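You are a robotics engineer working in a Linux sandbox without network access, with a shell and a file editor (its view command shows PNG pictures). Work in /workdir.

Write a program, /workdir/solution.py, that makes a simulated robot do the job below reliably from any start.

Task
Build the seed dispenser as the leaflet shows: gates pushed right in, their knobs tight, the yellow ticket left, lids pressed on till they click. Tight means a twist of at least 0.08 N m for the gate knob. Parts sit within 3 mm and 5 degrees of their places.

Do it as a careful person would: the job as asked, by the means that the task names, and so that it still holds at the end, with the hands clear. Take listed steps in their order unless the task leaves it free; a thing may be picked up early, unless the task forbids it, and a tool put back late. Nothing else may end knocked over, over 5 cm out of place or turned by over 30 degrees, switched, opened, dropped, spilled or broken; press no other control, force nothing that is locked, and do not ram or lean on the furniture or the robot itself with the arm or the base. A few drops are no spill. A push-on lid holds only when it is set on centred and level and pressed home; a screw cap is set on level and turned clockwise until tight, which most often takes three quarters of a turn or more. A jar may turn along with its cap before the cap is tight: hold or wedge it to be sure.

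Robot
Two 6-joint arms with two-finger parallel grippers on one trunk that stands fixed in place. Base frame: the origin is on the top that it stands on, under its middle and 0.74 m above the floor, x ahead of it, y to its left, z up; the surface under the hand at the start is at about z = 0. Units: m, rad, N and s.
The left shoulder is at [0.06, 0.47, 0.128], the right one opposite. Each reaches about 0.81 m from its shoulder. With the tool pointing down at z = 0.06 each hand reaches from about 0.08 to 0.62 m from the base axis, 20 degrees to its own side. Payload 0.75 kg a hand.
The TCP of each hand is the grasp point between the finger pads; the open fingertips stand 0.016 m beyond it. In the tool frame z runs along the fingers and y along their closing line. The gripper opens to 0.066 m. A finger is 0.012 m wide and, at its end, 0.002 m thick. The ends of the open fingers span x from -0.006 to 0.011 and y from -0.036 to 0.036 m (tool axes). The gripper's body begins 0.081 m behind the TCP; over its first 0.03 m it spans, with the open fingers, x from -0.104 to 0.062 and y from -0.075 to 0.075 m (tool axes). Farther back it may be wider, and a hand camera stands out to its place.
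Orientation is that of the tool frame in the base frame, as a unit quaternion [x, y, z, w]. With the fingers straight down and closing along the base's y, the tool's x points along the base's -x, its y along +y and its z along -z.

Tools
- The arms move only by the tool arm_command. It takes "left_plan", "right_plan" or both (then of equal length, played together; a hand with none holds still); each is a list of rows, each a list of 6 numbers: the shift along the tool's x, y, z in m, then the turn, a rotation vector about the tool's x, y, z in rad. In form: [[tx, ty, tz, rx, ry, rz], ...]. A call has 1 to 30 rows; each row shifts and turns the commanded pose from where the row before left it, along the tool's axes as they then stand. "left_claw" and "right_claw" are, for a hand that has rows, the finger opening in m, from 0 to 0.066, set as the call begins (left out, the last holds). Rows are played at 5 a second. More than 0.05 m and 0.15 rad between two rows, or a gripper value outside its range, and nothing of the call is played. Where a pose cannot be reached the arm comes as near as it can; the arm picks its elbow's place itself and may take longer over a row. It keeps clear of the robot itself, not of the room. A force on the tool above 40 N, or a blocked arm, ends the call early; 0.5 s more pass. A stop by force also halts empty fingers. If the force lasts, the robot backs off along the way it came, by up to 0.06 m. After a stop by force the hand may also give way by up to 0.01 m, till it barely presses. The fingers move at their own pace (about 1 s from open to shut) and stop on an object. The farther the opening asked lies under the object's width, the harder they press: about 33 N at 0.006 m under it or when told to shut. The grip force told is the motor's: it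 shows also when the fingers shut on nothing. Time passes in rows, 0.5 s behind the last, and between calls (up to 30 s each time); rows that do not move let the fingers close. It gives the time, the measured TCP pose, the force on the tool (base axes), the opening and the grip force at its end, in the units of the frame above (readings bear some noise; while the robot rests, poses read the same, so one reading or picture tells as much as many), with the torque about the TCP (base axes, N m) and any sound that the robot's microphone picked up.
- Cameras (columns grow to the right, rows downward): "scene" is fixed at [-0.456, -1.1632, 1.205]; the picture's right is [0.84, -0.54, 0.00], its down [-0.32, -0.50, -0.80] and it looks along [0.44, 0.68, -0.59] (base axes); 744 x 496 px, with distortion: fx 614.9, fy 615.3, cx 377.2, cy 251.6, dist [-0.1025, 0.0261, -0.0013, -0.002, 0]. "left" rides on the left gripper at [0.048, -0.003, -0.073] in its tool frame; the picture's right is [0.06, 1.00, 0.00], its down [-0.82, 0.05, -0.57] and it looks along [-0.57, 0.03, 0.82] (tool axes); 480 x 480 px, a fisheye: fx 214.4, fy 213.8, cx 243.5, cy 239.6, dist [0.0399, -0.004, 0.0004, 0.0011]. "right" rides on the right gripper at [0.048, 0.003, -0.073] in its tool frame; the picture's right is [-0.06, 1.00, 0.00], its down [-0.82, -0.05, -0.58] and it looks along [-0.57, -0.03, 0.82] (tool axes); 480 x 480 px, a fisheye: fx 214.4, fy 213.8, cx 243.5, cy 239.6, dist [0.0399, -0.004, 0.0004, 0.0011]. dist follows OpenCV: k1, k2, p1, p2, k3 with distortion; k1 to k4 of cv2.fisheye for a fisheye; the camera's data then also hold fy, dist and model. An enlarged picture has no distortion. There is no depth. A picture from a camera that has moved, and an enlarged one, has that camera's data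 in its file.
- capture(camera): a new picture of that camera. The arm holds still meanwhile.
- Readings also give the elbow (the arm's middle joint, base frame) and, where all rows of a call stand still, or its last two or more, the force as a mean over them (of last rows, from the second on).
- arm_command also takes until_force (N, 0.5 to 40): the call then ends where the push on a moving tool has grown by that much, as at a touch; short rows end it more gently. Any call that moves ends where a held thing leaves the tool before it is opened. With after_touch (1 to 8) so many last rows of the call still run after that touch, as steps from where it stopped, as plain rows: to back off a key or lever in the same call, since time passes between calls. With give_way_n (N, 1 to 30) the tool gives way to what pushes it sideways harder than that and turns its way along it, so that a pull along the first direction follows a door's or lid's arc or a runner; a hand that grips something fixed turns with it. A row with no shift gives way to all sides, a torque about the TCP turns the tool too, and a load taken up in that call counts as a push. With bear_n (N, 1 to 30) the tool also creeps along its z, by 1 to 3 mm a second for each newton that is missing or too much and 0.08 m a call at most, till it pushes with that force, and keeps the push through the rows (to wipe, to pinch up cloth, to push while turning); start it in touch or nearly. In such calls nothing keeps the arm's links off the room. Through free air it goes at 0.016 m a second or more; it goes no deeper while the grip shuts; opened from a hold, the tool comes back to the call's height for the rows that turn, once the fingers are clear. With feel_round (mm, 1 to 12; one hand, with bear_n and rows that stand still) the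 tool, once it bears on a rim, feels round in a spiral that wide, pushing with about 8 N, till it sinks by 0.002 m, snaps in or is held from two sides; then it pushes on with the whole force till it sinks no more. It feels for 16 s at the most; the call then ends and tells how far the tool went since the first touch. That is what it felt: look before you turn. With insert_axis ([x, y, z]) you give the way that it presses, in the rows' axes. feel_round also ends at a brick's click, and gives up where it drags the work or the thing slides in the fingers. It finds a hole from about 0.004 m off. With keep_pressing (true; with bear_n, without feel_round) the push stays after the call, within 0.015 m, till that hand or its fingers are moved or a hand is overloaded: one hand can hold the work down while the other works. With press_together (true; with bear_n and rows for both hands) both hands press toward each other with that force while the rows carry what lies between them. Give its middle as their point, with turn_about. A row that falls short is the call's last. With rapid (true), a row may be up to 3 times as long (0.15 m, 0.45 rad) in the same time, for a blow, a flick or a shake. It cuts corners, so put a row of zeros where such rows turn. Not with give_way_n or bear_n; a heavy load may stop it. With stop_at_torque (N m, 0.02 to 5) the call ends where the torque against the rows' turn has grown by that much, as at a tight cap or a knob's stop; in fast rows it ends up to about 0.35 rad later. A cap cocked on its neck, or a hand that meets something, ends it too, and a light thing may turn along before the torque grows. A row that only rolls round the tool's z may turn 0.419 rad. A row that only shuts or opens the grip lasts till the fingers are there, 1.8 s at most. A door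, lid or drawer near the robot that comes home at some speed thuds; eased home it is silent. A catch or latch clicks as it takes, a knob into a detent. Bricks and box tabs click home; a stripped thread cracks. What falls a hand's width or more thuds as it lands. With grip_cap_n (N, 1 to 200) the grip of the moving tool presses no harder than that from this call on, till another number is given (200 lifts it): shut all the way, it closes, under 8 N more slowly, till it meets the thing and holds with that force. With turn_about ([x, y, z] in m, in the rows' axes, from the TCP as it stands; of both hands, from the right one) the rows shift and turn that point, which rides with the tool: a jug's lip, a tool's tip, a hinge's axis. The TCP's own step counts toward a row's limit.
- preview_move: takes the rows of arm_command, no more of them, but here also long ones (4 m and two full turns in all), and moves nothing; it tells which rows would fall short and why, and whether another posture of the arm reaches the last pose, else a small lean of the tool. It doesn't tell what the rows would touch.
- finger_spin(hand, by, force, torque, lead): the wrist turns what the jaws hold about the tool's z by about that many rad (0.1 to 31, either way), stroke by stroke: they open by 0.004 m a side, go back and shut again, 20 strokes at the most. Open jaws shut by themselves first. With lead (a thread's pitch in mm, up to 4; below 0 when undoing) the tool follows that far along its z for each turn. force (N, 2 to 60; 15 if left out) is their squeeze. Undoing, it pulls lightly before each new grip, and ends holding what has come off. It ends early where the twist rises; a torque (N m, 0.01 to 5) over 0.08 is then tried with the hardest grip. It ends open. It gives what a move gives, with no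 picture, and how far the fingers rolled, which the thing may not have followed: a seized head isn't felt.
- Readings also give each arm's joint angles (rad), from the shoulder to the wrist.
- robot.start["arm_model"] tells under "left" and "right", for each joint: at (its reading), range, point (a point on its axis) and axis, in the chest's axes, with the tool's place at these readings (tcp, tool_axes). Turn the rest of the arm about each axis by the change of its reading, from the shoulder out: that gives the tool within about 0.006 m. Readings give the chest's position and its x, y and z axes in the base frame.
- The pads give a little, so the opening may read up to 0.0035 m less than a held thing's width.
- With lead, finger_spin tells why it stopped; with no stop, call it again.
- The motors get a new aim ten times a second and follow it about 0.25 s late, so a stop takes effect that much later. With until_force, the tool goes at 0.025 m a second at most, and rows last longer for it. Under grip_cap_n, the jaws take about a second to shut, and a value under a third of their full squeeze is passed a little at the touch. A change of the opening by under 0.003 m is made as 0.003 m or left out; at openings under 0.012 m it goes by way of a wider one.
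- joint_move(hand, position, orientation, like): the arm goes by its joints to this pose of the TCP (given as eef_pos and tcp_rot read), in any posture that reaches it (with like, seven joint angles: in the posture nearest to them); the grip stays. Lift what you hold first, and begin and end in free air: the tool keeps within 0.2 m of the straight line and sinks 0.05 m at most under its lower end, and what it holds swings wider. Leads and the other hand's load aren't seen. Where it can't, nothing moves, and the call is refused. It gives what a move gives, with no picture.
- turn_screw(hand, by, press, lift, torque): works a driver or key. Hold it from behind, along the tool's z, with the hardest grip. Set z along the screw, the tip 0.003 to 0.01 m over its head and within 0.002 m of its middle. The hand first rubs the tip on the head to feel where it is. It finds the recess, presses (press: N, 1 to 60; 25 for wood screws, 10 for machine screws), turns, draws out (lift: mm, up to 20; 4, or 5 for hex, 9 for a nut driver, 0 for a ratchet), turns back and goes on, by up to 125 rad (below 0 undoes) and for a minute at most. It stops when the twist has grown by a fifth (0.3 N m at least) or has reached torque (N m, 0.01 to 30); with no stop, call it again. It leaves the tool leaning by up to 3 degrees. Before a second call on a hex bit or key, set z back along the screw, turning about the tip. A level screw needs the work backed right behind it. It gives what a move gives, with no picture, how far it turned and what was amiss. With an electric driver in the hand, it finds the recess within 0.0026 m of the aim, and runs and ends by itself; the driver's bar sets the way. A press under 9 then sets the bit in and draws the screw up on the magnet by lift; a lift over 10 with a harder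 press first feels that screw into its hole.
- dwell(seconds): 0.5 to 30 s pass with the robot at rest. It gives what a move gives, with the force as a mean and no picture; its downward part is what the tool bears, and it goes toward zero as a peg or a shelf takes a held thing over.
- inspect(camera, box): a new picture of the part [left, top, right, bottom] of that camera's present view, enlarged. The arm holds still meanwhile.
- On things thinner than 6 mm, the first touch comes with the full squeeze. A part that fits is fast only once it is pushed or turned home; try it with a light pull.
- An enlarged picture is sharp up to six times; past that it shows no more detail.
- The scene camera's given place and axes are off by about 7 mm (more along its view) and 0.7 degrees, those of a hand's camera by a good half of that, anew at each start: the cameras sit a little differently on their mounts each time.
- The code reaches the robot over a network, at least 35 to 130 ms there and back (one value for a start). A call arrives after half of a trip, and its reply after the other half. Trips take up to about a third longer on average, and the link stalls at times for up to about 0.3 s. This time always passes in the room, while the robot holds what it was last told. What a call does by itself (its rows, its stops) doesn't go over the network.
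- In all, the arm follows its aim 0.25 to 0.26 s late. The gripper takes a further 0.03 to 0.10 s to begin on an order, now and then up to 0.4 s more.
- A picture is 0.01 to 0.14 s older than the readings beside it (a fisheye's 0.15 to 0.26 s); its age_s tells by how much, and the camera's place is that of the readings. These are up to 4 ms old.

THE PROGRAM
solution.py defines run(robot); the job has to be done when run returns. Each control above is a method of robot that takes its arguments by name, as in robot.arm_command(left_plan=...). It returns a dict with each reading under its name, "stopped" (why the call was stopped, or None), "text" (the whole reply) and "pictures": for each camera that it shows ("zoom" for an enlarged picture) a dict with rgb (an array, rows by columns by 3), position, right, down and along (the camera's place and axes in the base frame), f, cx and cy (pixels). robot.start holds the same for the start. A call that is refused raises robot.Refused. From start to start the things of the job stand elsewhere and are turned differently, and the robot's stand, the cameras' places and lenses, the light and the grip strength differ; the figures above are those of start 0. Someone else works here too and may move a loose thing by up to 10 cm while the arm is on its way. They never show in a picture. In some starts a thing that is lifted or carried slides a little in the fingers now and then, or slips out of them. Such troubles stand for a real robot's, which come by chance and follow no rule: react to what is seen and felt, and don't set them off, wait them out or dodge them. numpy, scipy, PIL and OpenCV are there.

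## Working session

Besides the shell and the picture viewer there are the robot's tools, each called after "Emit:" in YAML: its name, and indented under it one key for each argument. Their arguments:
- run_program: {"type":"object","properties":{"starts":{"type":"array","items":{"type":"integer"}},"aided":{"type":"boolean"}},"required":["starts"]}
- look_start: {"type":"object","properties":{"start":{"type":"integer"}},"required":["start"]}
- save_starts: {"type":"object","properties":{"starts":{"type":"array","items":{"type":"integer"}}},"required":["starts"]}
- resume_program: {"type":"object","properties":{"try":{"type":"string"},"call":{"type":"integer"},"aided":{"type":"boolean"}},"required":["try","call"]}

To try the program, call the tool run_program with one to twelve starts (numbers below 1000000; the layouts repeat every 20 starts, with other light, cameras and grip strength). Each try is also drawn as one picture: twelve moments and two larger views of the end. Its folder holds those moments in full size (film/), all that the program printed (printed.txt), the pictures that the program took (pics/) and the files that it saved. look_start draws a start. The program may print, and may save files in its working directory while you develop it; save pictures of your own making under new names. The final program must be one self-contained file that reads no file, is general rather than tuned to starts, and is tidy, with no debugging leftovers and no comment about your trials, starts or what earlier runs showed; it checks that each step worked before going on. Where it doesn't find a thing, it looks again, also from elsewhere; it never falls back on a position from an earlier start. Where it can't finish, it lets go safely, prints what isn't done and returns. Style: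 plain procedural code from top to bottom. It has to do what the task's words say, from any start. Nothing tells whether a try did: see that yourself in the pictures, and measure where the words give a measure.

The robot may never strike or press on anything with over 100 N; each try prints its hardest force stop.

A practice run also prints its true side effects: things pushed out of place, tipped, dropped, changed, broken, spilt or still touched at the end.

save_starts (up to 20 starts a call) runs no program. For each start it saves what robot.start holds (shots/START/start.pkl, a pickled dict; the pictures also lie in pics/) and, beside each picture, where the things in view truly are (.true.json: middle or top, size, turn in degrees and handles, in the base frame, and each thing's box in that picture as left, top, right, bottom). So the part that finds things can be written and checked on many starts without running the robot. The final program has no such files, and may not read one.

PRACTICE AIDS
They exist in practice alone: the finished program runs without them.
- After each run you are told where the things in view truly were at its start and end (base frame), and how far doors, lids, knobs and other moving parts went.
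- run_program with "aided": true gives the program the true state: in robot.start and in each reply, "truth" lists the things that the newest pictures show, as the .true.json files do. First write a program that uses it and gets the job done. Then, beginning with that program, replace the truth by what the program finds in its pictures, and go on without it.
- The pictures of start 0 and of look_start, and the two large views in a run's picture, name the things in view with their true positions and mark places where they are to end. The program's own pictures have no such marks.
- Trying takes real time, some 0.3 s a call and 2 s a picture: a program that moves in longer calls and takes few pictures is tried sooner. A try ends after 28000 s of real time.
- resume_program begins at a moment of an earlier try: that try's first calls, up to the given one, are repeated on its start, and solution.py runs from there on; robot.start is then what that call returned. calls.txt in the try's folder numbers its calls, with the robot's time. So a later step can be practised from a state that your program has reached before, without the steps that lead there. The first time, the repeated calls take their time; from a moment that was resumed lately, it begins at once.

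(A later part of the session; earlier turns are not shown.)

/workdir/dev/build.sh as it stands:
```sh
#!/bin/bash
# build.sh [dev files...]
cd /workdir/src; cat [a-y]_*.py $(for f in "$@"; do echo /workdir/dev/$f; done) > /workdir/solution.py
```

```bash
cd /workdir && cat src/j_take.py src/k_fit.py
```

```text
# ---------------------------------------------------------------- taking and leaving parts

JUST_TAKEN = spread((1.5, 0.3, 1.5), (1, 2, 1))
SLIDING = spread((1, 0.1, 1), (0.3, 1.2, 0.3))
NUDGED = spread((0.7, 0.7, 0.01), (0.01, 0.01, 0.4))


def standing_on(name):
    """The thing on the table that carries a part, or the part itself."""
    return name if state.parent[name] in (None,) + HANDS else standing_on(state.parent[name])


def look_at_loose(hand, name):
    """Learns the exact place of a part that is to be taken."""
    base = standing_on(name)
    if state.parent[base] is None:
        loosen(base, in_own_axes(where(base), NUDGED, (0, 0, 0)))
    view = photograph(hand, outline_of(with_contents(base)), 0.1)
    for thing in dict.fromkeys([base, name]):
        if not sense(view, with_contents(thing)) and state.parent[base] is None:
            raise Trouble("the %s is not where it was" % kind_of(thing), thing)


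def fills_grip(hand, grip):
    return max(0.001, grip.width - 0.004) < opening_of(hand) < grip.width + 0.003


def check_held(hand, name):
    if not fills_grip(hand, state.grip[hand]) or not sense_together([photograph(hand, outline_of([name]), 0.1)], name):
        raise Trouble("the %s doesn't show in the hand" % kind_of(name))


def close_on(hand, name, grip, turned):
    """Shuts the fingers on a part, which they draw to their middle and turn their way."""
    set_claw(hand, 0.0)
    if not fills_grip(hand, grip):
        raise Trouble("the fingers missed the " + kind_of(name))
    off = untwist(PINCH @ inv(where(hand)) @ where(name) @ turned @ grip.tool @ inv(PINCH)) * [1, 0, 1, 0, 1, 0]
    state.value[name] = inv(PINCH) @ twist(off) @ PINCH @ inv(grip.tool)
    believe(name, hand, state.value[name], about_pinch(name, JUST_TAKEN))
    state.grip[hand] = grip


def grasp(hand, name, grip, turned):
    """Goes to a part, looking again on the way, and shuts the fingers on it."""
    def goal(distance):
        return backed(where(name) @ turned @ grip.tool, distance)

    travel(hand, goal(0.06), claw=grip.opening)
    look_at_loose(hand, name)
    glide(hand, goal(0.03), rest=2)
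    look_at_loose(hand, name)
    nudge(hand, goal(0.024))
    nudge(hand, goal(0.019))
    glide(hand, goal(0.003), 0.006)
    steer(hand, goal(0), within=1.2, tries=3)
    close_on(hand, name, grip, turned)


def take(hand, name, grip, turned):
    """Picks a loose part up and lifts it clear."""
    park(other_hand(hand))
    grasp(hand, name, grip, turned)
    glide(hand, raised(where(hand), 0.04), 0.008, rest=2)
    check_held(hand, name)


def withdraw(hand):
    set_claw(hand, state.grip[hand].opening)
    clear = backed(where(hand), 0.045)
    glide(hand, raised(where(hand), 0.045) if joints_to(hand, clear) is None else clear, 0.009, rest=2)


def put_down(hand, name, T):
    """Sets a held part down on the table."""
    travel(hand, raised(T, 0.03) @ inv(state.value[name]))
    loosen(name, about_pinch(name, SLIDING))
    check_held(hand, name)
    glide(hand, raised(T, 0.004) @ inv(state.value[name]), 0.006)
    for height in (0.001, -0.0015):
        nudge(hand, raised(T, height) @ inv(state.value[name]))
    relax(hand)
    if stands(T):
        believe(name, None, level(where(name)), spread((2, 2, 0.2), (0.1, 0.1, 2)))
    else:
        believe(name, None, where(name), in_own_axes(T, FALLEN, middle_of(MODELS[kind_of(name)])))
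    withdraw(hand)
    look_at_loose(hand, name)


def any_hold(name):
    return [(0, hand, grip) for hand in HANDS for grip in all_grips(kind_of(name))]


def set_aside(name):
    step = plan_moves(name, any_hold(name), 0)
    if step.cost == np.inf:
        raise Trouble("there is no room to set the %s down" % kind_of(name))
    put_down(step.hand, name, step.pose)


def make_room(name, goals):
    """Moves a loose part away that keeps the hands from another. Tells whether there was one to move."""
    loose = [other for other in state.things if state.parent[other] is None and other != name and kind_of(other) in GRIPS]
    loose.sort(key=lambda other: np.linalg.norm((where(other) - where(name))[:2, 3]))
    for count in range(1, 5):
        wanted = plan_moves(name, goals, 1.5, loose[:count])
        if wanted.cost < np.inf:
            step = plan_moves(loose[count - 1], any_hold(loose[count - 1]), 9)
            if step.cost < np.inf:
                take(step.hand, step.name, step.grip, inv(where(step.name)) @ step.pose)
                state.keep_out = [(PATCH, pose(*where(name)[:2, 3]))]
                set_aside(step.name)
                state.keep_out = []
                return True
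    return False


def bring(names, goals):
    """Gets one of some like parts into one of the holds that will do. Tells which part it is."""
    for moves in range(12):
        held = [name for name in names if state.parent[name] in HANDS]
        step = min((plan_moves(name, goals, 1.5 + moves / 2) for name in held or names), key=lambda step: step.cost)
        if step.cost == np.inf:
            if held or not make_room(names[0], goals):
                break
        elif held:
            put_down(step.hand, step.name, step.pose)
        else:
            take(step.hand, step.name, step.grip, inv(where(step.name)) @ step.pose)
            if step.last:
                return step.name
    raise Trouble("no hand can take the " + kind_of(names[0]), *(name for name in names if state.parent[name] is None))


def hand_over(name, offers):
    """Passes a part to the other hand, which takes it by one of some grips."""
    giver = state.parent[name]
    meeting = best_meeting(name, giver, hold_on(name), offers)
    if meeting.cost == np.inf:
        raise Trouble("the hands can't meet")
    travel(giver, meeting.tool)
    loosen(name, about_pinch(name, SLIDING))
    check_held(giver, name)
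    grasp(other_hand(giver), name, meeting.grip, meeting.turned)
    withdraw(giver)
    check_held(other_hand(giver), name)


def take_back(name, seat):
    """Takes hold again of a part that doesn't sit right in its seat."""
    grip = grip_in_seat(name, seat)
    if grip is None:
        state.mounted[seat.kind, seat.side] = name
        state.doubts.append(name)
        raise Trouble("the fingers can't get at the " + seat.kind)
    grasp("left", name, grip, np.eye(4))


def draw_out(name, seat):
    """Takes a held part that is at its seat straight back out."""
    if is_near(name, seat):
        way = where(seat.holder)[:3, :3] @ seat.out * (seat.approach - offset_from(name, seat)[0])
        glide("left", pose(*way) @ where("left"), 0.006, rest=2)


def fetch(names, seat):
    """Gets one of some like parts into the left hand, held so that it can be mounted. Tells which it is."""
    kind = kind_of(names[0])
    mounting = mounting_grips(kind, seat, names)
    if not mounting:
        raise Trouble("the %s's seat is out of reach" % kind)
    for name in held_in("left") + held_in("right"):
        if name not in names:
            set_aside(name)
    for name in names:
        if state.parent[name] == seat.holder:
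            take_back(name, seat)
    for name in held_in("left"):
        if is_fast(name, seat):
            return name
        draw_out(name, seat)
        if can_mount(name, seat):
            return name
    if kind not in GIVING_GRIPS:
        return bring(names, [(cost, "left", grip) for cost, grip in mounting])
    for name in held_in("left"):
        hand_over(name, giving_grips(name, mounting))
    if not held_in("right"):
        bring(names, [(cost, "right", grip) for cost, grip in giving_grips(names[0], mounting)])
    hand_over(held_in("right")[0], mounting)
    return held_in("left")[0]


# ---------------------------------------------------------------- fitting a held part into its seat

STIFFNESS, JOINT_STIFFNESS = 1000.0, np.array([150, 220, 320, 90, 110, 25])
THREAD, PITCH, TIGHT = 0.0068, 0.001, 0.2


def play_of(name):
    """How far a mounted part may lie from the middle of its seat."""
    return spread((2.5, 0.4, 0.3), (0.3, 0.3, 0.8)) if kind_of(name) == "gate" else spread(0.4, 0.4)


def watch(hand, name, seat):
    """Takes the idle hand to where its camera shows a part go into its seat."""
    worker, model = other_hand(hand), MODELS[kind_of(name)]
    working = [reach_for(worker, tool_for(name, seat, d)) for d in (seat.depth + 0.005, 0.02)]
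    busy = [body for q in working for body in hand_bodies(true_tool(worker, q), 0.066) + link_bodies(worker, q)]
    obstacles = obstacles_for(hand, extra=busy)
    T = short_of(seat, seat.depth)
    target = carry(T, middle_of(model) * [1, 1, 0.5])
    choices = []
    for yaw in range(0, 121, 15):
        for tilt in (40, 55, 70, 85):
            for distance in (0.18, 0.24, 0.3):
                tool = pointing(*target, yaw_of(T) + (yaw if hand == "right" else -yaw), tilt) @ pose(-0.045, 0, 0.073 - distance)
                q = joints_to(hand, tool)
                if q is not None and q[2] > 0.6:
                    choices.append((abs(yaw - 50) / 150 + abs(tilt - 62) / 150 + distance, q, tool))
    usable = []
    for cost, q, tool in choices:
        if arm_clearance(hand, q, obstacles, 0.066) > 0.024:
            eye = carry(tool, state.value[hand + " camera"][:3, 3])
            cost -= shown_share(eye, model, T, thing_bodies([name]) + busy[:3])
            cost -= shown_share(eye, MODELS[kind_of(seat.holder)], where(seat.holder), thing_bodies([name, seat.holder]))
            usable.append((cost, q, tool))
    for _, q, tool in sorted(usable, key=lambda c: c[0])[:6]:
        if find_path(hand, q) is not None:
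            return travel(hand, tool, claw=0.066)


def look_at_joint(name, seat):
    """Looks at a part and its seat with both cameras. Tells whether the part was seen."""
    built = [thing for thing in with_contents("foot") if thing != name]
    near = [seat.holder] + [thing for thing in with_contents(seat.holder) if thing not in (name, seat.holder)]
    views = [photograph(hand, outline_of([name] + near)) for hand in HANDS if not state.parked[hand]]
    if not any([sense(view, body) for view in views for body in ([built] if seat.holder == "foot" else [built, near])]):
        raise Trouble("the dispenser is not where it was", "foot")
    return sense_together(views, name)


def look_at_held(name, seat):
    """The same, for a part that may have slid in the fingers."""
    loosen(name, about_pinch(name, SLIDING))
    return look_at_joint(name, seat)


def tip_of(name, seat):
    """The middle of the end of a held part that goes in first, in the tool frame."""
    return carry(state.value[name], np.where(seat.out < 0, MODELS[kind_of(name)]["high"], 0))


def line_up(hand, name, seat):
    """Brings a held part's tip to just before the mouth of its seat, by the pictures."""
    loosen("foot", NUDGED)
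    if seat.holder != "foot":
        loosen(seat.holder, play_of(seat.holder))
    if not look_at_held(name, seat):
        raise Trouble("the %s doesn't show in the hand" % kind_of(name))
    if not can_mount(name, seat):
        raise Trouble("the %s has slid in the fingers" % kind_of(name))
    glide(hand, raised(tool_for(name, seat, seat.depth + 0.013), seat.steps[0, 1]), 0.006)
    nudge(hand, raised(tool_for(name, seat, seat.depth + 0.009), seat.steps[0, 1]), tip_of(name, seat))
    look_at_joint(name, seat)


def advance(hand, name, seat, distance, high=0.0):
    """A short move to that far from the seat, but never back. Tells how far the tip stays behind, and aside."""
    distance, tip = min(distance, offset_from(name, seat)[0]), tip_of(name, seat)
    goal = raised(tool_for(name, seat, distance), high)
    nudge(hand, goal, tip)
    miss = (carry(where(hand), tip) - carry(goal, tip)) @ where(seat.holder)[:3, :3]
    return miss @ seat.out, np.linalg.norm(np.cross(miss, seat.out))


def press(hand, seat, force):
    """Pushes toward a seat till the hand has fallen as far behind its command as that force takes."""
    way = -where(seat.holder)[:3, :3] @ seat.out
    start, sent = where(hand)[:3, 3], 0.0
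    for step in range(6):
        missing = force / STIFFNESS - sent + (where(hand)[:3, 3] - start) @ way
        if missing < 0.0008:
            break
        send(hand, [joints_for(hand, pose(*way * missing) @ tool_at(hand, state.aim[hand]))], 0.003, rest=1)
        sent += missing


def roll(hand, angle, step, **limit):
    """Turns the tool about its own axis, clockwise for a positive angle. Tells whether a limit stopped it."""
    for part in np.diff(np.linspace(0, angle, 1 + int(np.ceil(abs(angle) / step / 30)))):
        count = int(np.ceil(abs(part) / step))
        note(state.robot.arm_command(**{hand + "_plan": [[0, 0, 0, 0, 0, part / count]] * count}, **limit))
        state.aim[hand] = state.aim[hand] + np.eye(6)[5] * MIRROR[hand] * part
        if state.reply["stopped"]:
            lose_aim(hand)
            if "torque" not in state.reply["stopped"]:
                raise Trouble("the %s arm was stopped: %s" % (hand, state.reply["stopped"]))
            return True
    return False


def room_to_roll(hand, way):
    """How far the wrist can still turn clockwise (way 1) or back (way -1)."""
    return way * 2.7 - MIRROR[hand][5] * state.aim[hand][5]


def feels_tight(hand):
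    """Twists a little further, step by step, till the knob resists with well over the torque that is asked."""
    for step in range(10):
        roll(hand, 0.025, 0.025)
        if -np.dot(state.reply[hand + "_moment"], where(hand)[:3, 2]) > TIGHT:
            return True
    return False


def centre_on(hand, name):
    centred = where(hand).copy()
    centred[:3, 3] = (where(name) @ state.grip[hand].tool)[:3, 3]
    steer(hand, centred, within=1.5, tries=2)


def screw_on(hand, name, seat):
    """Turns a knob that sits on its stud, stroke by stroke, till it is tight, and keeps its gate pushed in."""
    park(other_hand(hand))
    slot, height = seat_for("gate", seat.side), min(THREAD, offset_from(name, seat)[0])
    advance(hand, name, seat, height - 0.003)
    for stroke in range(12):
        angle = room_to_roll(hand, 1)
        tight = roll(hand, angle, 0.3 if height > 0.003 else 0.1, stop_at_torque=0.1) and feels_tight(hand)
        height = 0 if tight else max(0, height - PITCH * angle / (2 * np.pi))
        believe(name, seat.holder, raised(seat.pose, height), spread(0.7, 0.8))
        if tight or stroke == 0:
            relax(hand)
        if tight:
            press(hand, slot, slot.force)
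            return believe(seat.holder, slot.holder, slot.pose, play_of(seat.holder))
        set_claw(hand, 0.048)
        centre_on(hand, name)
        roll(hand, room_to_roll(hand, -1), 0.4)
        centre_on(hand, name)
        set_claw(hand, 0.0)
        if not fills_grip(hand, state.grip[hand]):
            raise Trouble("the knob has left the fingers")
        press(hand, slot, 3)
    raise Trouble("the knob doesn't get tight")


def click_on(hand, name, seat):
    """Presses a lid harder and harder till it clicks."""
    glide(hand, tool_for(name, seat, 0), 0.003)
    brace = -2.5 * jacobian(hand, state.q[hand])[2] / JOINT_STIFFNESS
    for step in range(16):
        clicked = state.clicked
        send(hand, [state.aim[hand] + brace], 0.003, rest=1)
        if clicked or state.reply[hand + "_force"][2] > 35:
            break
    if not state.clicked:
        relax(hand)
        raise Trouble("the lid doesn't click")


def lead_tip(hand, name, seat):
    """Leads a tip through the mouth of its seat. It makes sure of its aim just before, and gives up if it is held back."""
    held_back = 0.0
    for before, high in list(seat.steps) + [seat.steps[-1]]:
        for attempt in range(3 if 0 < before < 0.003 else 1):
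            behind, aside = advance(hand, name, seat, seat.depth + before, high)
            if aside < 0.0009:
                break
        held_back = held_back + behind if behind > 0.001 else 0.0
        if held_back > 0.01 or before == seat.steps[-1, 0] and has_entered(name, seat):
            return


def lead_in(hand, name, seat):
    """Carries a held part to its seat and leads its tip in."""
    travel(hand, raised(tool_for(name, seat, seat.approach), seat.steps[0, 1]))
    if seat.approach > seat.depth + 0.03:
        look_at_joint(name, seat)
        steer(hand, tool_for(name, seat, seat.approach - 0.005), within=2)
        glide(hand, tool_for(name, seat, seat.depth + 0.027), 0.008)
    watch(other_hand(hand), name, seat)
    for attempt in range(4):
        line_up(hand, name, seat)
        lead_tip(hand, name, seat)
        felt = has_entered(name, seat)
        if seat.kind == "gate" or not felt:
            relax(hand)
        look_at_held(name, seat)
        if has_entered(name, seat, 0.0015 * felt):
            return
        glide(hand, tool_for(name, seat, seat.depth + 0.02), 0.006, rest=2)
    raise Trouble("the %s won't go in" % seat.kind)


def slide_in(hand, name, seat):
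    """Pushes a part along its seat in short steps. It is set straight first, and again wherever it jams."""
    def to_go():
        return offset_from(name, seat)[0] - seat.drop

    jammed = True
    for step in range(14):
        if to_go() < 0.004:
            return
        if jammed:
            nudge(hand, tool_for(name, seat, seat.drop + to_go() + (0.003 if step else -0.001)))
        before = to_go()
        glide(hand, pose(*-where(seat.holder)[:3, :3] @ seat.out * min(before, 0.009)) @ where(hand), 0.004)
        jammed = to_go() > max(0.004, before - 0.003)
        if jammed:
            relax(hand)
            look_at_held(name, seat)
    raise Trouble("the %s jams" % seat.kind)


def sits_right(name, seat, spare=0.0):
    """Whether a part is in its seat, with none of its corners standing proud."""
    corners = corners_of(MODELS[kind_of(name)])
    proud = ((carry(inv(short_of(seat, 0)) @ where(name), corners) - corners) @ seat.out).max()
    limit = {"gate": 0.002, "pan": 0.0025, "grid": 0.004}.get(kind_of(name), 0.003)
    return proud < limit + spare and np.linalg.norm(offset_from(name, seat)[1]) < 0.003 + spare


def drive_home(hand, name, seat):
    """Takes a part that has entered its seat the rest of the way."""
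    if kind_of(name) == "knob":
        screw_on(hand, name, seat)
        relax(hand)
    elif kind_of(name) == "lid":
        click_on(hand, name, seat)
        relax(hand)
    else:
        slide_in(hand, name, seat)
        glide(hand, tool_for(name, seat, seat.drop), 0.004)
        press(hand, seat, seat.force)
        relax(hand)
        look_at_joint(name, seat)
        if not sits_right(name, seat, 0.0015 + 1.3 * seat.drop):
            raise Trouble("the %s is stuck on its way in" % kind_of(name))


def install(hand, name, seat):
    """Puts a held part into its seat, lets go of it, and looks whether it stays there."""
    if not has_entered(name, seat):
        lead_in(hand, name, seat)
    drive_home(hand, name, seat)
    believe(name, seat.holder, seat.pose, spread(0.7, 0.8))
    state.mounted[seat.kind, seat.side] = name
    withdraw(hand)
    right = look_at_joint(name, seat) and sits_right(name, seat)
    if seat.kind == "knob":
        right = right and sits_right(seat.holder, seat_for("gate", seat.side))
    if not right and seat.kind != "lid":
        del state.mounted[seat.kind, seat.side]
        raise Trouble("the %s is not in its place" % seat.kind)
    believe(name, seat.holder, seat.pose, play_of(name))
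```

```bash
cd /workdir && cat src/m_main.py; cat dev/z_dev.py; cat dev/drop.py; cat dev/go.sh; cat dev/main.py
```

```text
# ---------------------------------------------------------------- the job

def back_off(hand):
    """Draws an empty hand back from whatever it was at, and up over whatever may have fallen."""
    if opening_of(hand) < 0.06:
        set_claw(hand, max(opening_of(hand) + 0.012, state.grip[hand].opening if hand in state.grip else 0))
    for back, up in ((0.04, 0), (0, min(0.08, 0.16 - where(hand)[2, 3]))):
        T = raised(backed(where(hand), back), up)
        if back + up > 0 and joints_to(hand, T) is not None:
            glide(hand, T, 0.009)


def recover(seat=None):
    """Finds out what the hands still hold, and where the things are that have gone astray."""
    for hand in HANDS:
        regain_aim(hand)
        relax(hand)
        send(hand, [state.aim[hand]], rest=3)
        for name in held_in(hand):
            if fills_grip(hand, state.grip[hand]):
                loosen(name, about_pinch(name, SLIDING))
            elif seat and is_near(name, seat):
                believe(name, seat.holder, seat.pose, spread(2, 2))
            else:
                believe(name, None, level(where(name)), ANYHOW)
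                state.astray.add(name)
        if not held_in(hand) and not state.parked[hand]:
            back_off(hand)
    for name in held_in("left") if seat and state.astray else ():
        if is_fast(name, seat):
            believe(name, seat.holder, seat.pose, spread(2, 2))
            back_off("left")
        else:
            draw_out(name, seat)
    for name in sorted(state.astray):
        find_again(name)
        state.astray.remove(name)


def mount(seat):
    """One step of the leaflet."""
    if (seat.kind, seat.side) not in state.mounted:
        names = [name for name in state.things if kind_of(name) == seat.kind and name not in state.mounted.values()]
        if seat.kind == "ticket":
            names = [state.tickets[seat.side]]
        install("left", fetch(names, seat), seat)


def persist(step, *seat):
    """Does a step, and tries it again after each trouble. Tells whether it got done."""
    state.clicked = False
    for attempt in range(7):
        try:
            if attempt:
                recover(*seat)
            step(*seat)
            return True
        except (Trouble, state.robot.Refused, np.linalg.LinAlgError) as trouble:
            print("Trouble: %s." % trouble.args[0])
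            state.astray.update(trouble.args[1:] if isinstance(trouble, Trouble) else ())
    return False


def leave(seat=None):
    """Sets down what the hands still hold and takes them clear."""
    for name in held_in("left") + held_in("right"):
        if seat and is_fast(name, seat):
            believe(name, seat.holder, seat.pose, spread(2, 2))
            withdraw("left")
        else:
            if seat:
                draw_out(name, seat)
            set_aside(name)
    for hand in HANDS:
        park(hand)


def run(robot):
    start_beliefs(robot)
    seat = None
    if persist(survey):
        for kind, side in LEAFLET:
            seat = seat_for(kind, side)
            if not persist(mount, seat):
                break
    state.astray.clear()
    persist(leave, seat)
    for kind, side in LEAFLET:
        part = {1: "left ", -1: "right ", 0: ""}[side] + kind
        if (kind, side) not in state.mounted:
            print("Not done: the %s." % part)
        elif state.mounted[kind, side] in state.doubts:
            print("The %s may not sit right." % part)
    print("%d of %d parts are mounted." % (len(state.mounted) - 1, len(LEAFLET)))
# ================================================================ dev instrumentation
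import time, pickle, os, traceback
from PIL import Image
np.set_printoptions(precision=2,suppress=True,linewidth=200)
DEV=SimpleNamespace(calls=0,shots=[],t0=time.time(),cpu0=time.process_time(),moves=[],n=0,verbose=False)
U6=np.array([1e3,1e3,1e3,1/DEG,1/DEG,1/DEG])
class Counted:
    def __init__(s,r): s.r=r; s.start=r.start; s.Refused=r.Refused
    def __getattr__(s,k):
        f=getattr(s.r,k)
        def g(**a):
            DEV.calls+=1; r=f(**a)
            if k!='inspect':
                extra=[l for l in r['text'].split('\n') if not l.startswith(('clock','left_','right_','chest','left joints','right joints','truth'))]
                if extra: log('   >',k,' | '.join(extra)[:400])
            return r
        return g
import builtins
def log(*a):
    with open('log.txt','a') as f: builtins.print('[%d %.0fs]'%(DEV.calls,state.reply['clock'] if hasattr(state,'reply') else 0),*a,file=f)
def print(*a): log('PRINT',*a);builtins.print('[%d]'%DEV.calls,*a,flush=True)
def show(T): return np.r_[T[:3,3]*1e3,Rotation.from_matrix(T[:3,:3]).as_euler('ZYX',degrees=True)[::-1]]
def draw(view,model,T,label,prior=None):
    im=(255*(view['rgb']/255.)**.75).astype(np.uint8)[::-1,::-1].copy()
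    C=where(view['hand']+' camera') if 'eye0' not in view else view['eye0']
    for P,col in ((prior,(0,255,255)),(T,(255,0,0))):
        if P is None: continue
        s=sight(view,model,inv(C)@P)
        for x,y in np.round(479-s['uv']).astype(int)[::1 if P is T else 4]: im[y,x]=col
    cv2.putText(im,label,(3,14),0,.45,(255,0,255),1)
    DEV.n+=1;os.makedirs('ov',exist_ok=True);Image.fromarray(im).save('ov/%04d_%d.jpg'%(DEV.n,DEV.calls),quality=92)
_accept=accept
def accept(view,name,found,floor,centre):
    d=untwist(inv(where(name))@found['pose']);sd=np.sqrt(np.diag(relative(name,view['hand']+' camera')[1]))
    log('  accept #%d'%DEV.n,view['hand'][0],name,'m=%.2f n=%d'%(found['match'],found['count']),'d',(d*U6).round(1),'sd',(sd*U6).round(1))
    _accept(view,name,found,floor,centre)
_sense=sense
def sense(view,names,*a,**k):
    DEV.last=None;m=_sense(view,names,*a,**k)
    if not m: log('  NO MATCH #%d'%DEV.n,view['hand'][0],names[:2],DEV.last)
    return m
_fit_in=fit_in
def fit_in(view,model,T,cov,blockers,start=None):
    f=_fit_in(view,model,T,cov,blockers,start)
    DEV.last=(round(f['match'],2),f['count'])
    if not getattr(DEV,'quiet',0) and start is not T: draw(view,model,f['pose'],'%d %s m=%.2f n=%d'%(DEV.n+1,view['hand'],f['match'],f['count']),T)
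    return f
_guesses=guesses
def guesses(view,model,*a):
    DEV.quiet=1;r=_guesses(view,model,*a);DEV.quiet=0
    log('  guesses',['%.2f/%.2f@%d,%d,%d'%(f['match'],f['merit'],*show(f['pose'])[[0,1,5]]) for f in r])
    if r: draw(view,model,r[0]['pose'],'%d sweep %.2f'%(DEV.n+1,r[0]['match']))
    return r
_send=send
def send(hand,path,*a,**k):
    q0=state.q[hand];_send(hand,path,*a,**k)
    if DEV.verbose and hand=='left' and DEV.verbose[0] in state.parent:
        s=DEV.verbose
        if state.parent[s[0]]==hand and not getattr(DEV,'screw',0): o=offset_from(*s);log('    mv go %.1f aside %s turn %s F %s M %s e %s op %.1f'%(o[0]*1e3,(o[1]*1e3).round(1),(o[2]/DEG).round(1),state.reply[hand+'_force'],state.reply[hand+'_moment'],((state.aim[hand]-state.q[hand])/DEG).round(1),opening_of(hand)*1e3))
    DEV.moves.append((DEV.calls,hand,q0,state.q[hand],state.aim[hand],state.reply[hand+'_force'],state.reply[hand+'_moment']))
def report():
    for n in state.slot:
        if n=='probe': continue
        v=state.value[n];sd=np.sqrt(np.diag(state.cov)[state.slot[n]])
        if v.ndim==1: print('  ',n.ljust(14),v/DEG,sd/DEG)
        else: print('  ',n.ljust(14),str(state.parent[n]).ljust(9),show(v).round(1),(sd*U6).round(1))
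def checkpoint(tag):
    os.makedirs('ck',exist_ok=True)
    pickle.dump({k:v for k,v in vars(state).items() if k!='robot'},open('ck/%d.pkl'%DEV.calls,'wb'))
    log('CHECKPOINT',tag,'call',DEV.calls,'real %.0f cpu %.0f'%(time.time()-DEV.t0,time.process_time()-DEV.cpu0))
def restore(robot,path):
    vars(state).update(pickle.load(open(path,'rb')));state.robot=robot
    for k,v in dict(way={h:np.zeros(6) for h in HANDS},droop={h:np.zeros(6) for h in HANDS},furniture=[(POLE,np.eye(4))],astray=set(),unsure=set(),clicked=False,grip={},doubts=[],keep_out=[],tickets={1:'ticket 1',-1:'ticket 2'}).items(): vars(state).setdefault(k,v)
    state.furniture[0]=(POLE,np.eye(4))
    if not state.mounted: state.mounted={('foot',0):'foot'}
    for (k,s),n in state.mounted.items():
        if k in('bracket','spout'): state.value[n]=seat_for(k,s).pose
    for h in HANDS:
        for n in held_in(h): loosen(n,spread(1.5,1.5))
    DEV.calls=int(os.path.basename(path)[:-4]);note(robot.start)
def finish():
    pickle.dump(DEV.moves,open('moves.pkl','wb'));print('END mounted',len(state.mounted)-1,'real %.0f cpu %.0f'%(time.time()-DEV.t0,time.process_time()-DEV.cpu0))
def wrap(fname,before=None,after=None):
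    f=globals()[fname]
    def g(*a,**k):
        if before: before(*a,**k)
        r=f(*a,**k)
        if after: after(r,*a,**k)
        return r
    globals()[fname]=g
def gdesc(g):
    T=g.tool@inv(PINCH);return 'grip %s yaw %d tilt %d'%((T[:3,3]*1e3).round(),round(np.degrees(np.arctan2(T[1,1],T[0,1]))-90+180)%360-180,round(np.degrees(np.arccos(-T[2,2]))))
def osum(name,seat):
    o=offset_from(name,seat);return 'go %.1f aside %s turn %s'%(o[0]*1e3,(o[1]*1e3).round(1),(o[2]/DEG).round(1))
wrap('grasp',lambda h,n,g,t:log('GRASP',h,n,gdesc(g),show(where(n)).round()),lambda r,h,n,g,t:log('  opening %.1f'%(opening_of(h)*1e3),'grip',state.reply[h+'_gripper_force']))
wrap('check_held',None,lambda r,h,n:log('  in hand',show(PINCH@state.value[n]@state.grip[h].tool@inv(PINCH)).round(1)))
wrap('make_room',lambda n,g:log('MAKE ROOM',n))
wrap('put_down',lambda h,n,T:log('PUT',h,n,show(T).round()))
def _inst(h,n,s): DEV.verbose=(n,s);checkpoint('holding '+n)
wrap('install',_inst)
wrap('look_at_joint',None,lambda r,n,s:log('  LOOK',n,r,osum(n,s)))
wrap('has_entered',None,lambda r,n,s,*a:log('ENTER',n,r,osum(n,s)) if is_near(n,s) else 0)
wrap('mount',lambda s:log('STEP',s.kind,s.side),lambda r,s:checkpoint('done %s %d'%(s.kind,s.side)))
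wrap('survey',None,lambda r:(log('TICKETS',state.tickets),checkpoint('survey')))
wrap('sits_right',None,lambda r,n,s,*a:log('  SITS',n,r,a,'proud %.1f'%(1e3*((carry(inv(short_of(s,0))@where(n),corners_of(MODELS[kind_of(n)]))-corners_of(MODELS[kind_of(n)]))@s.out).max()),osum(n,s)))
def _scr(*a): DEV.screw=1
def _scr2(*a): DEV.screw=0
wrap('screw_on',_scr,_scr2)
wrap('roll',None,lambda r,h,a,s,**k:log('    roll %.2f'%a,r,osum(*DEV.verbose),'Mz',state.reply[h+'_moment'][2]) if a>0 else 0)
def _ph(v,*a,**k):
    DEV.view=v
    os.makedirs('ph',exist_ok=True)
    pickle.dump(({k:v for k,v in vars(state).items() if k not in('robot','reply')},{k:x for k,x in state.reply.items() if k!='pictures'},{k:x for k,x in v.items() if k not in('tone',)}),open('ph/%d.pkl'%DEV.calls,'wb'))
wrap('photograph',None,_ph)
def _bel(n,p,v,c):
    if n in state.things and state.parent.get(n)==p and p is not None and getattr(DEV,'tog',0): log('  SHIFTED',n,(untwist(inv(state.value[n])@v)*U6).round(1))
wrap('believe',_bel)
def _t1(*a): DEV.tog=1
def _t0(*a): DEV.tog=0
wrap('sense_together',_t1,_t0)
wrap('recover',lambda *a:(log('RECOVER',{h:(held_in(h),opening_of(h)) for h in HANDS},state.astray),checkpoint('trouble')))
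wrap('search',None,lambda r,n,a,*k:log('SEARCH',n,show(a)[[0,1,5]].round(),'left',r))
def _sf(r,n,a,reach,att):
    log('STRAY',n,show(a)[[0,1,5]].round(),reach,att,['%.2f/%.2f %s'%(f['match'],f['merit'],show(f['pose']).round()) for f in r[1][:4]])
    if r[1]: draw(DEV.view,body_of(with_contents(n)),r[1][0]['pose'],'%d stray %.2f'%(DEV.n+1,r[1][0]['merit']))
wrap('confirm',lambda *a:setattr(DEV,'conf',1),lambda r,*a:(setattr(DEV,'conf',0),log('CONFIRM',r)))
wrap('rated_fit',None,lambda r,*a:log('    second %.2f/%.2f n=%d'%(r['match'],r['merit'],r['count']),show(r['pose']).round()) if getattr(DEV,'conf',0) and not getattr(DEV,'quiet',0) else 0)
wrap('stray_fits',None,_sf)
wrap('find_again',lambda n:log('FIND AGAIN',n,show(where(n)).round()),lambda r,n:(log('FOUND',n,show(where(n)).round()),checkpoint('found '+n)))
wrap('plan_moves',None,lambda r,n,*a:log('  PLAN',n,'%.1f'%r.cost,*((r.hand,gdesc(r.grip) if hasattr(r.grip,'tilt') else 'held',r.last) if r.cost<np.inf else ()),'cpu %.0f'%(time.process_time()-DEV.cpu0)))
_run,_start_beliefs,_survey=run,start_beliefs,survey
def steps(robot,ck,last=99):
    robot=Counted(robot)
    globals()['LEAFLET']=LEAFLET[:last] if isinstance(last,int) else last
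    if ck:
        globals()['start_beliefs']=lambda r:restore(r,ck)
        globals()['survey']=lambda:recover() if getattr(DEV,'rec',0) else None
    try: _run(robot)
    except Exception as e: log(traceback.format_exc());print('ENDED BY',repr(e))
    finish()
DEV.dropped=set()
_take0=take
def take(hand,name,grip,turned):
    _take0(hand,name,grip,turned)
    if kind_of(name) in DROP and name not in DEV.dropped:
        DEV.dropped.add(name)
        rng=np.random.default_rng(int(abs(where('foot')[0,3])*1e6)+len(DEV.dropped))
        for k in range(200):
            a=rng.uniform(0,2*np.pi);v=np.array([np.cos(a),np.sin(a),0])*rng.uniform(15,45)*DEG
            T=where(hand).copy();T[:3,:3]=turn(v)@T[:3,:3];T[:3,3]+=[rng.uniform(-.04,.02),rng.uniform(-.03,.03),rng.uniform(0.01,.03)]
            q=joints_to(hand,T)
            if q is not None and arm_clearance(hand,q,obstacles_for(hand),0.066)>.02: break
        else: T=where(hand)
        travel(hand,T);set_claw(hand,0.066);send(hand,[state.aim[hand]],rest=4)
        glide(hand,backed(where(hand),.03));set_claw(hand,0.0)
        raise Trouble('forced drop of '+name)
def _truth(r,n):
    t=state.robot.capture(camera='scene').get('truth',[]);c=carry(where(n),middle_of(MODELS[kind_of(n)]))
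    t=sorted([x for x in t if 'centre' in x and kind_of(n) in x['name']],key=lambda x:np.linalg.norm(np.array(x['centre'])-c))
    log('TRUTH',n,(c*1e3).round(),[{k:v for k,v in x.items() if k in('centre','yaw','tilt','size')} for x in t[:1]])
wrap('find_again',None,_truth)
#!/bin/bash
# go.sh RUN CALL LAST : dev build that resumes from a checkpoint
if [ "$1" = "-" ]; then ck=None; else ck="'$(ls -d /workdir/runs/$1*|head -1)/ck/$2.pkl'"; fi
echo "def run(robot): steps(robot,$ck,${3:-99})" > /workdir/dev/main.py
/workdir/dev/build.sh z_dev.py main.py; python -m py_compile /workdir/solution.py
DROP=('spout','hopper')
def run(robot): steps(robot,None,[s for s in LEAFLET if s[0] in('panel','bracket','spout','hopper')])
```

```bash
cd /workdir && dev/go.sh - 0 99 && cp -r src dev/src_035 && tail -2 solution.py; df -h /workdir | tail -1; du -sh runs
```

```text
    finish()
def run(robot): steps(robot,None,99)
/dev/vda        252G   22G   60G  27% /
21G	runs
```

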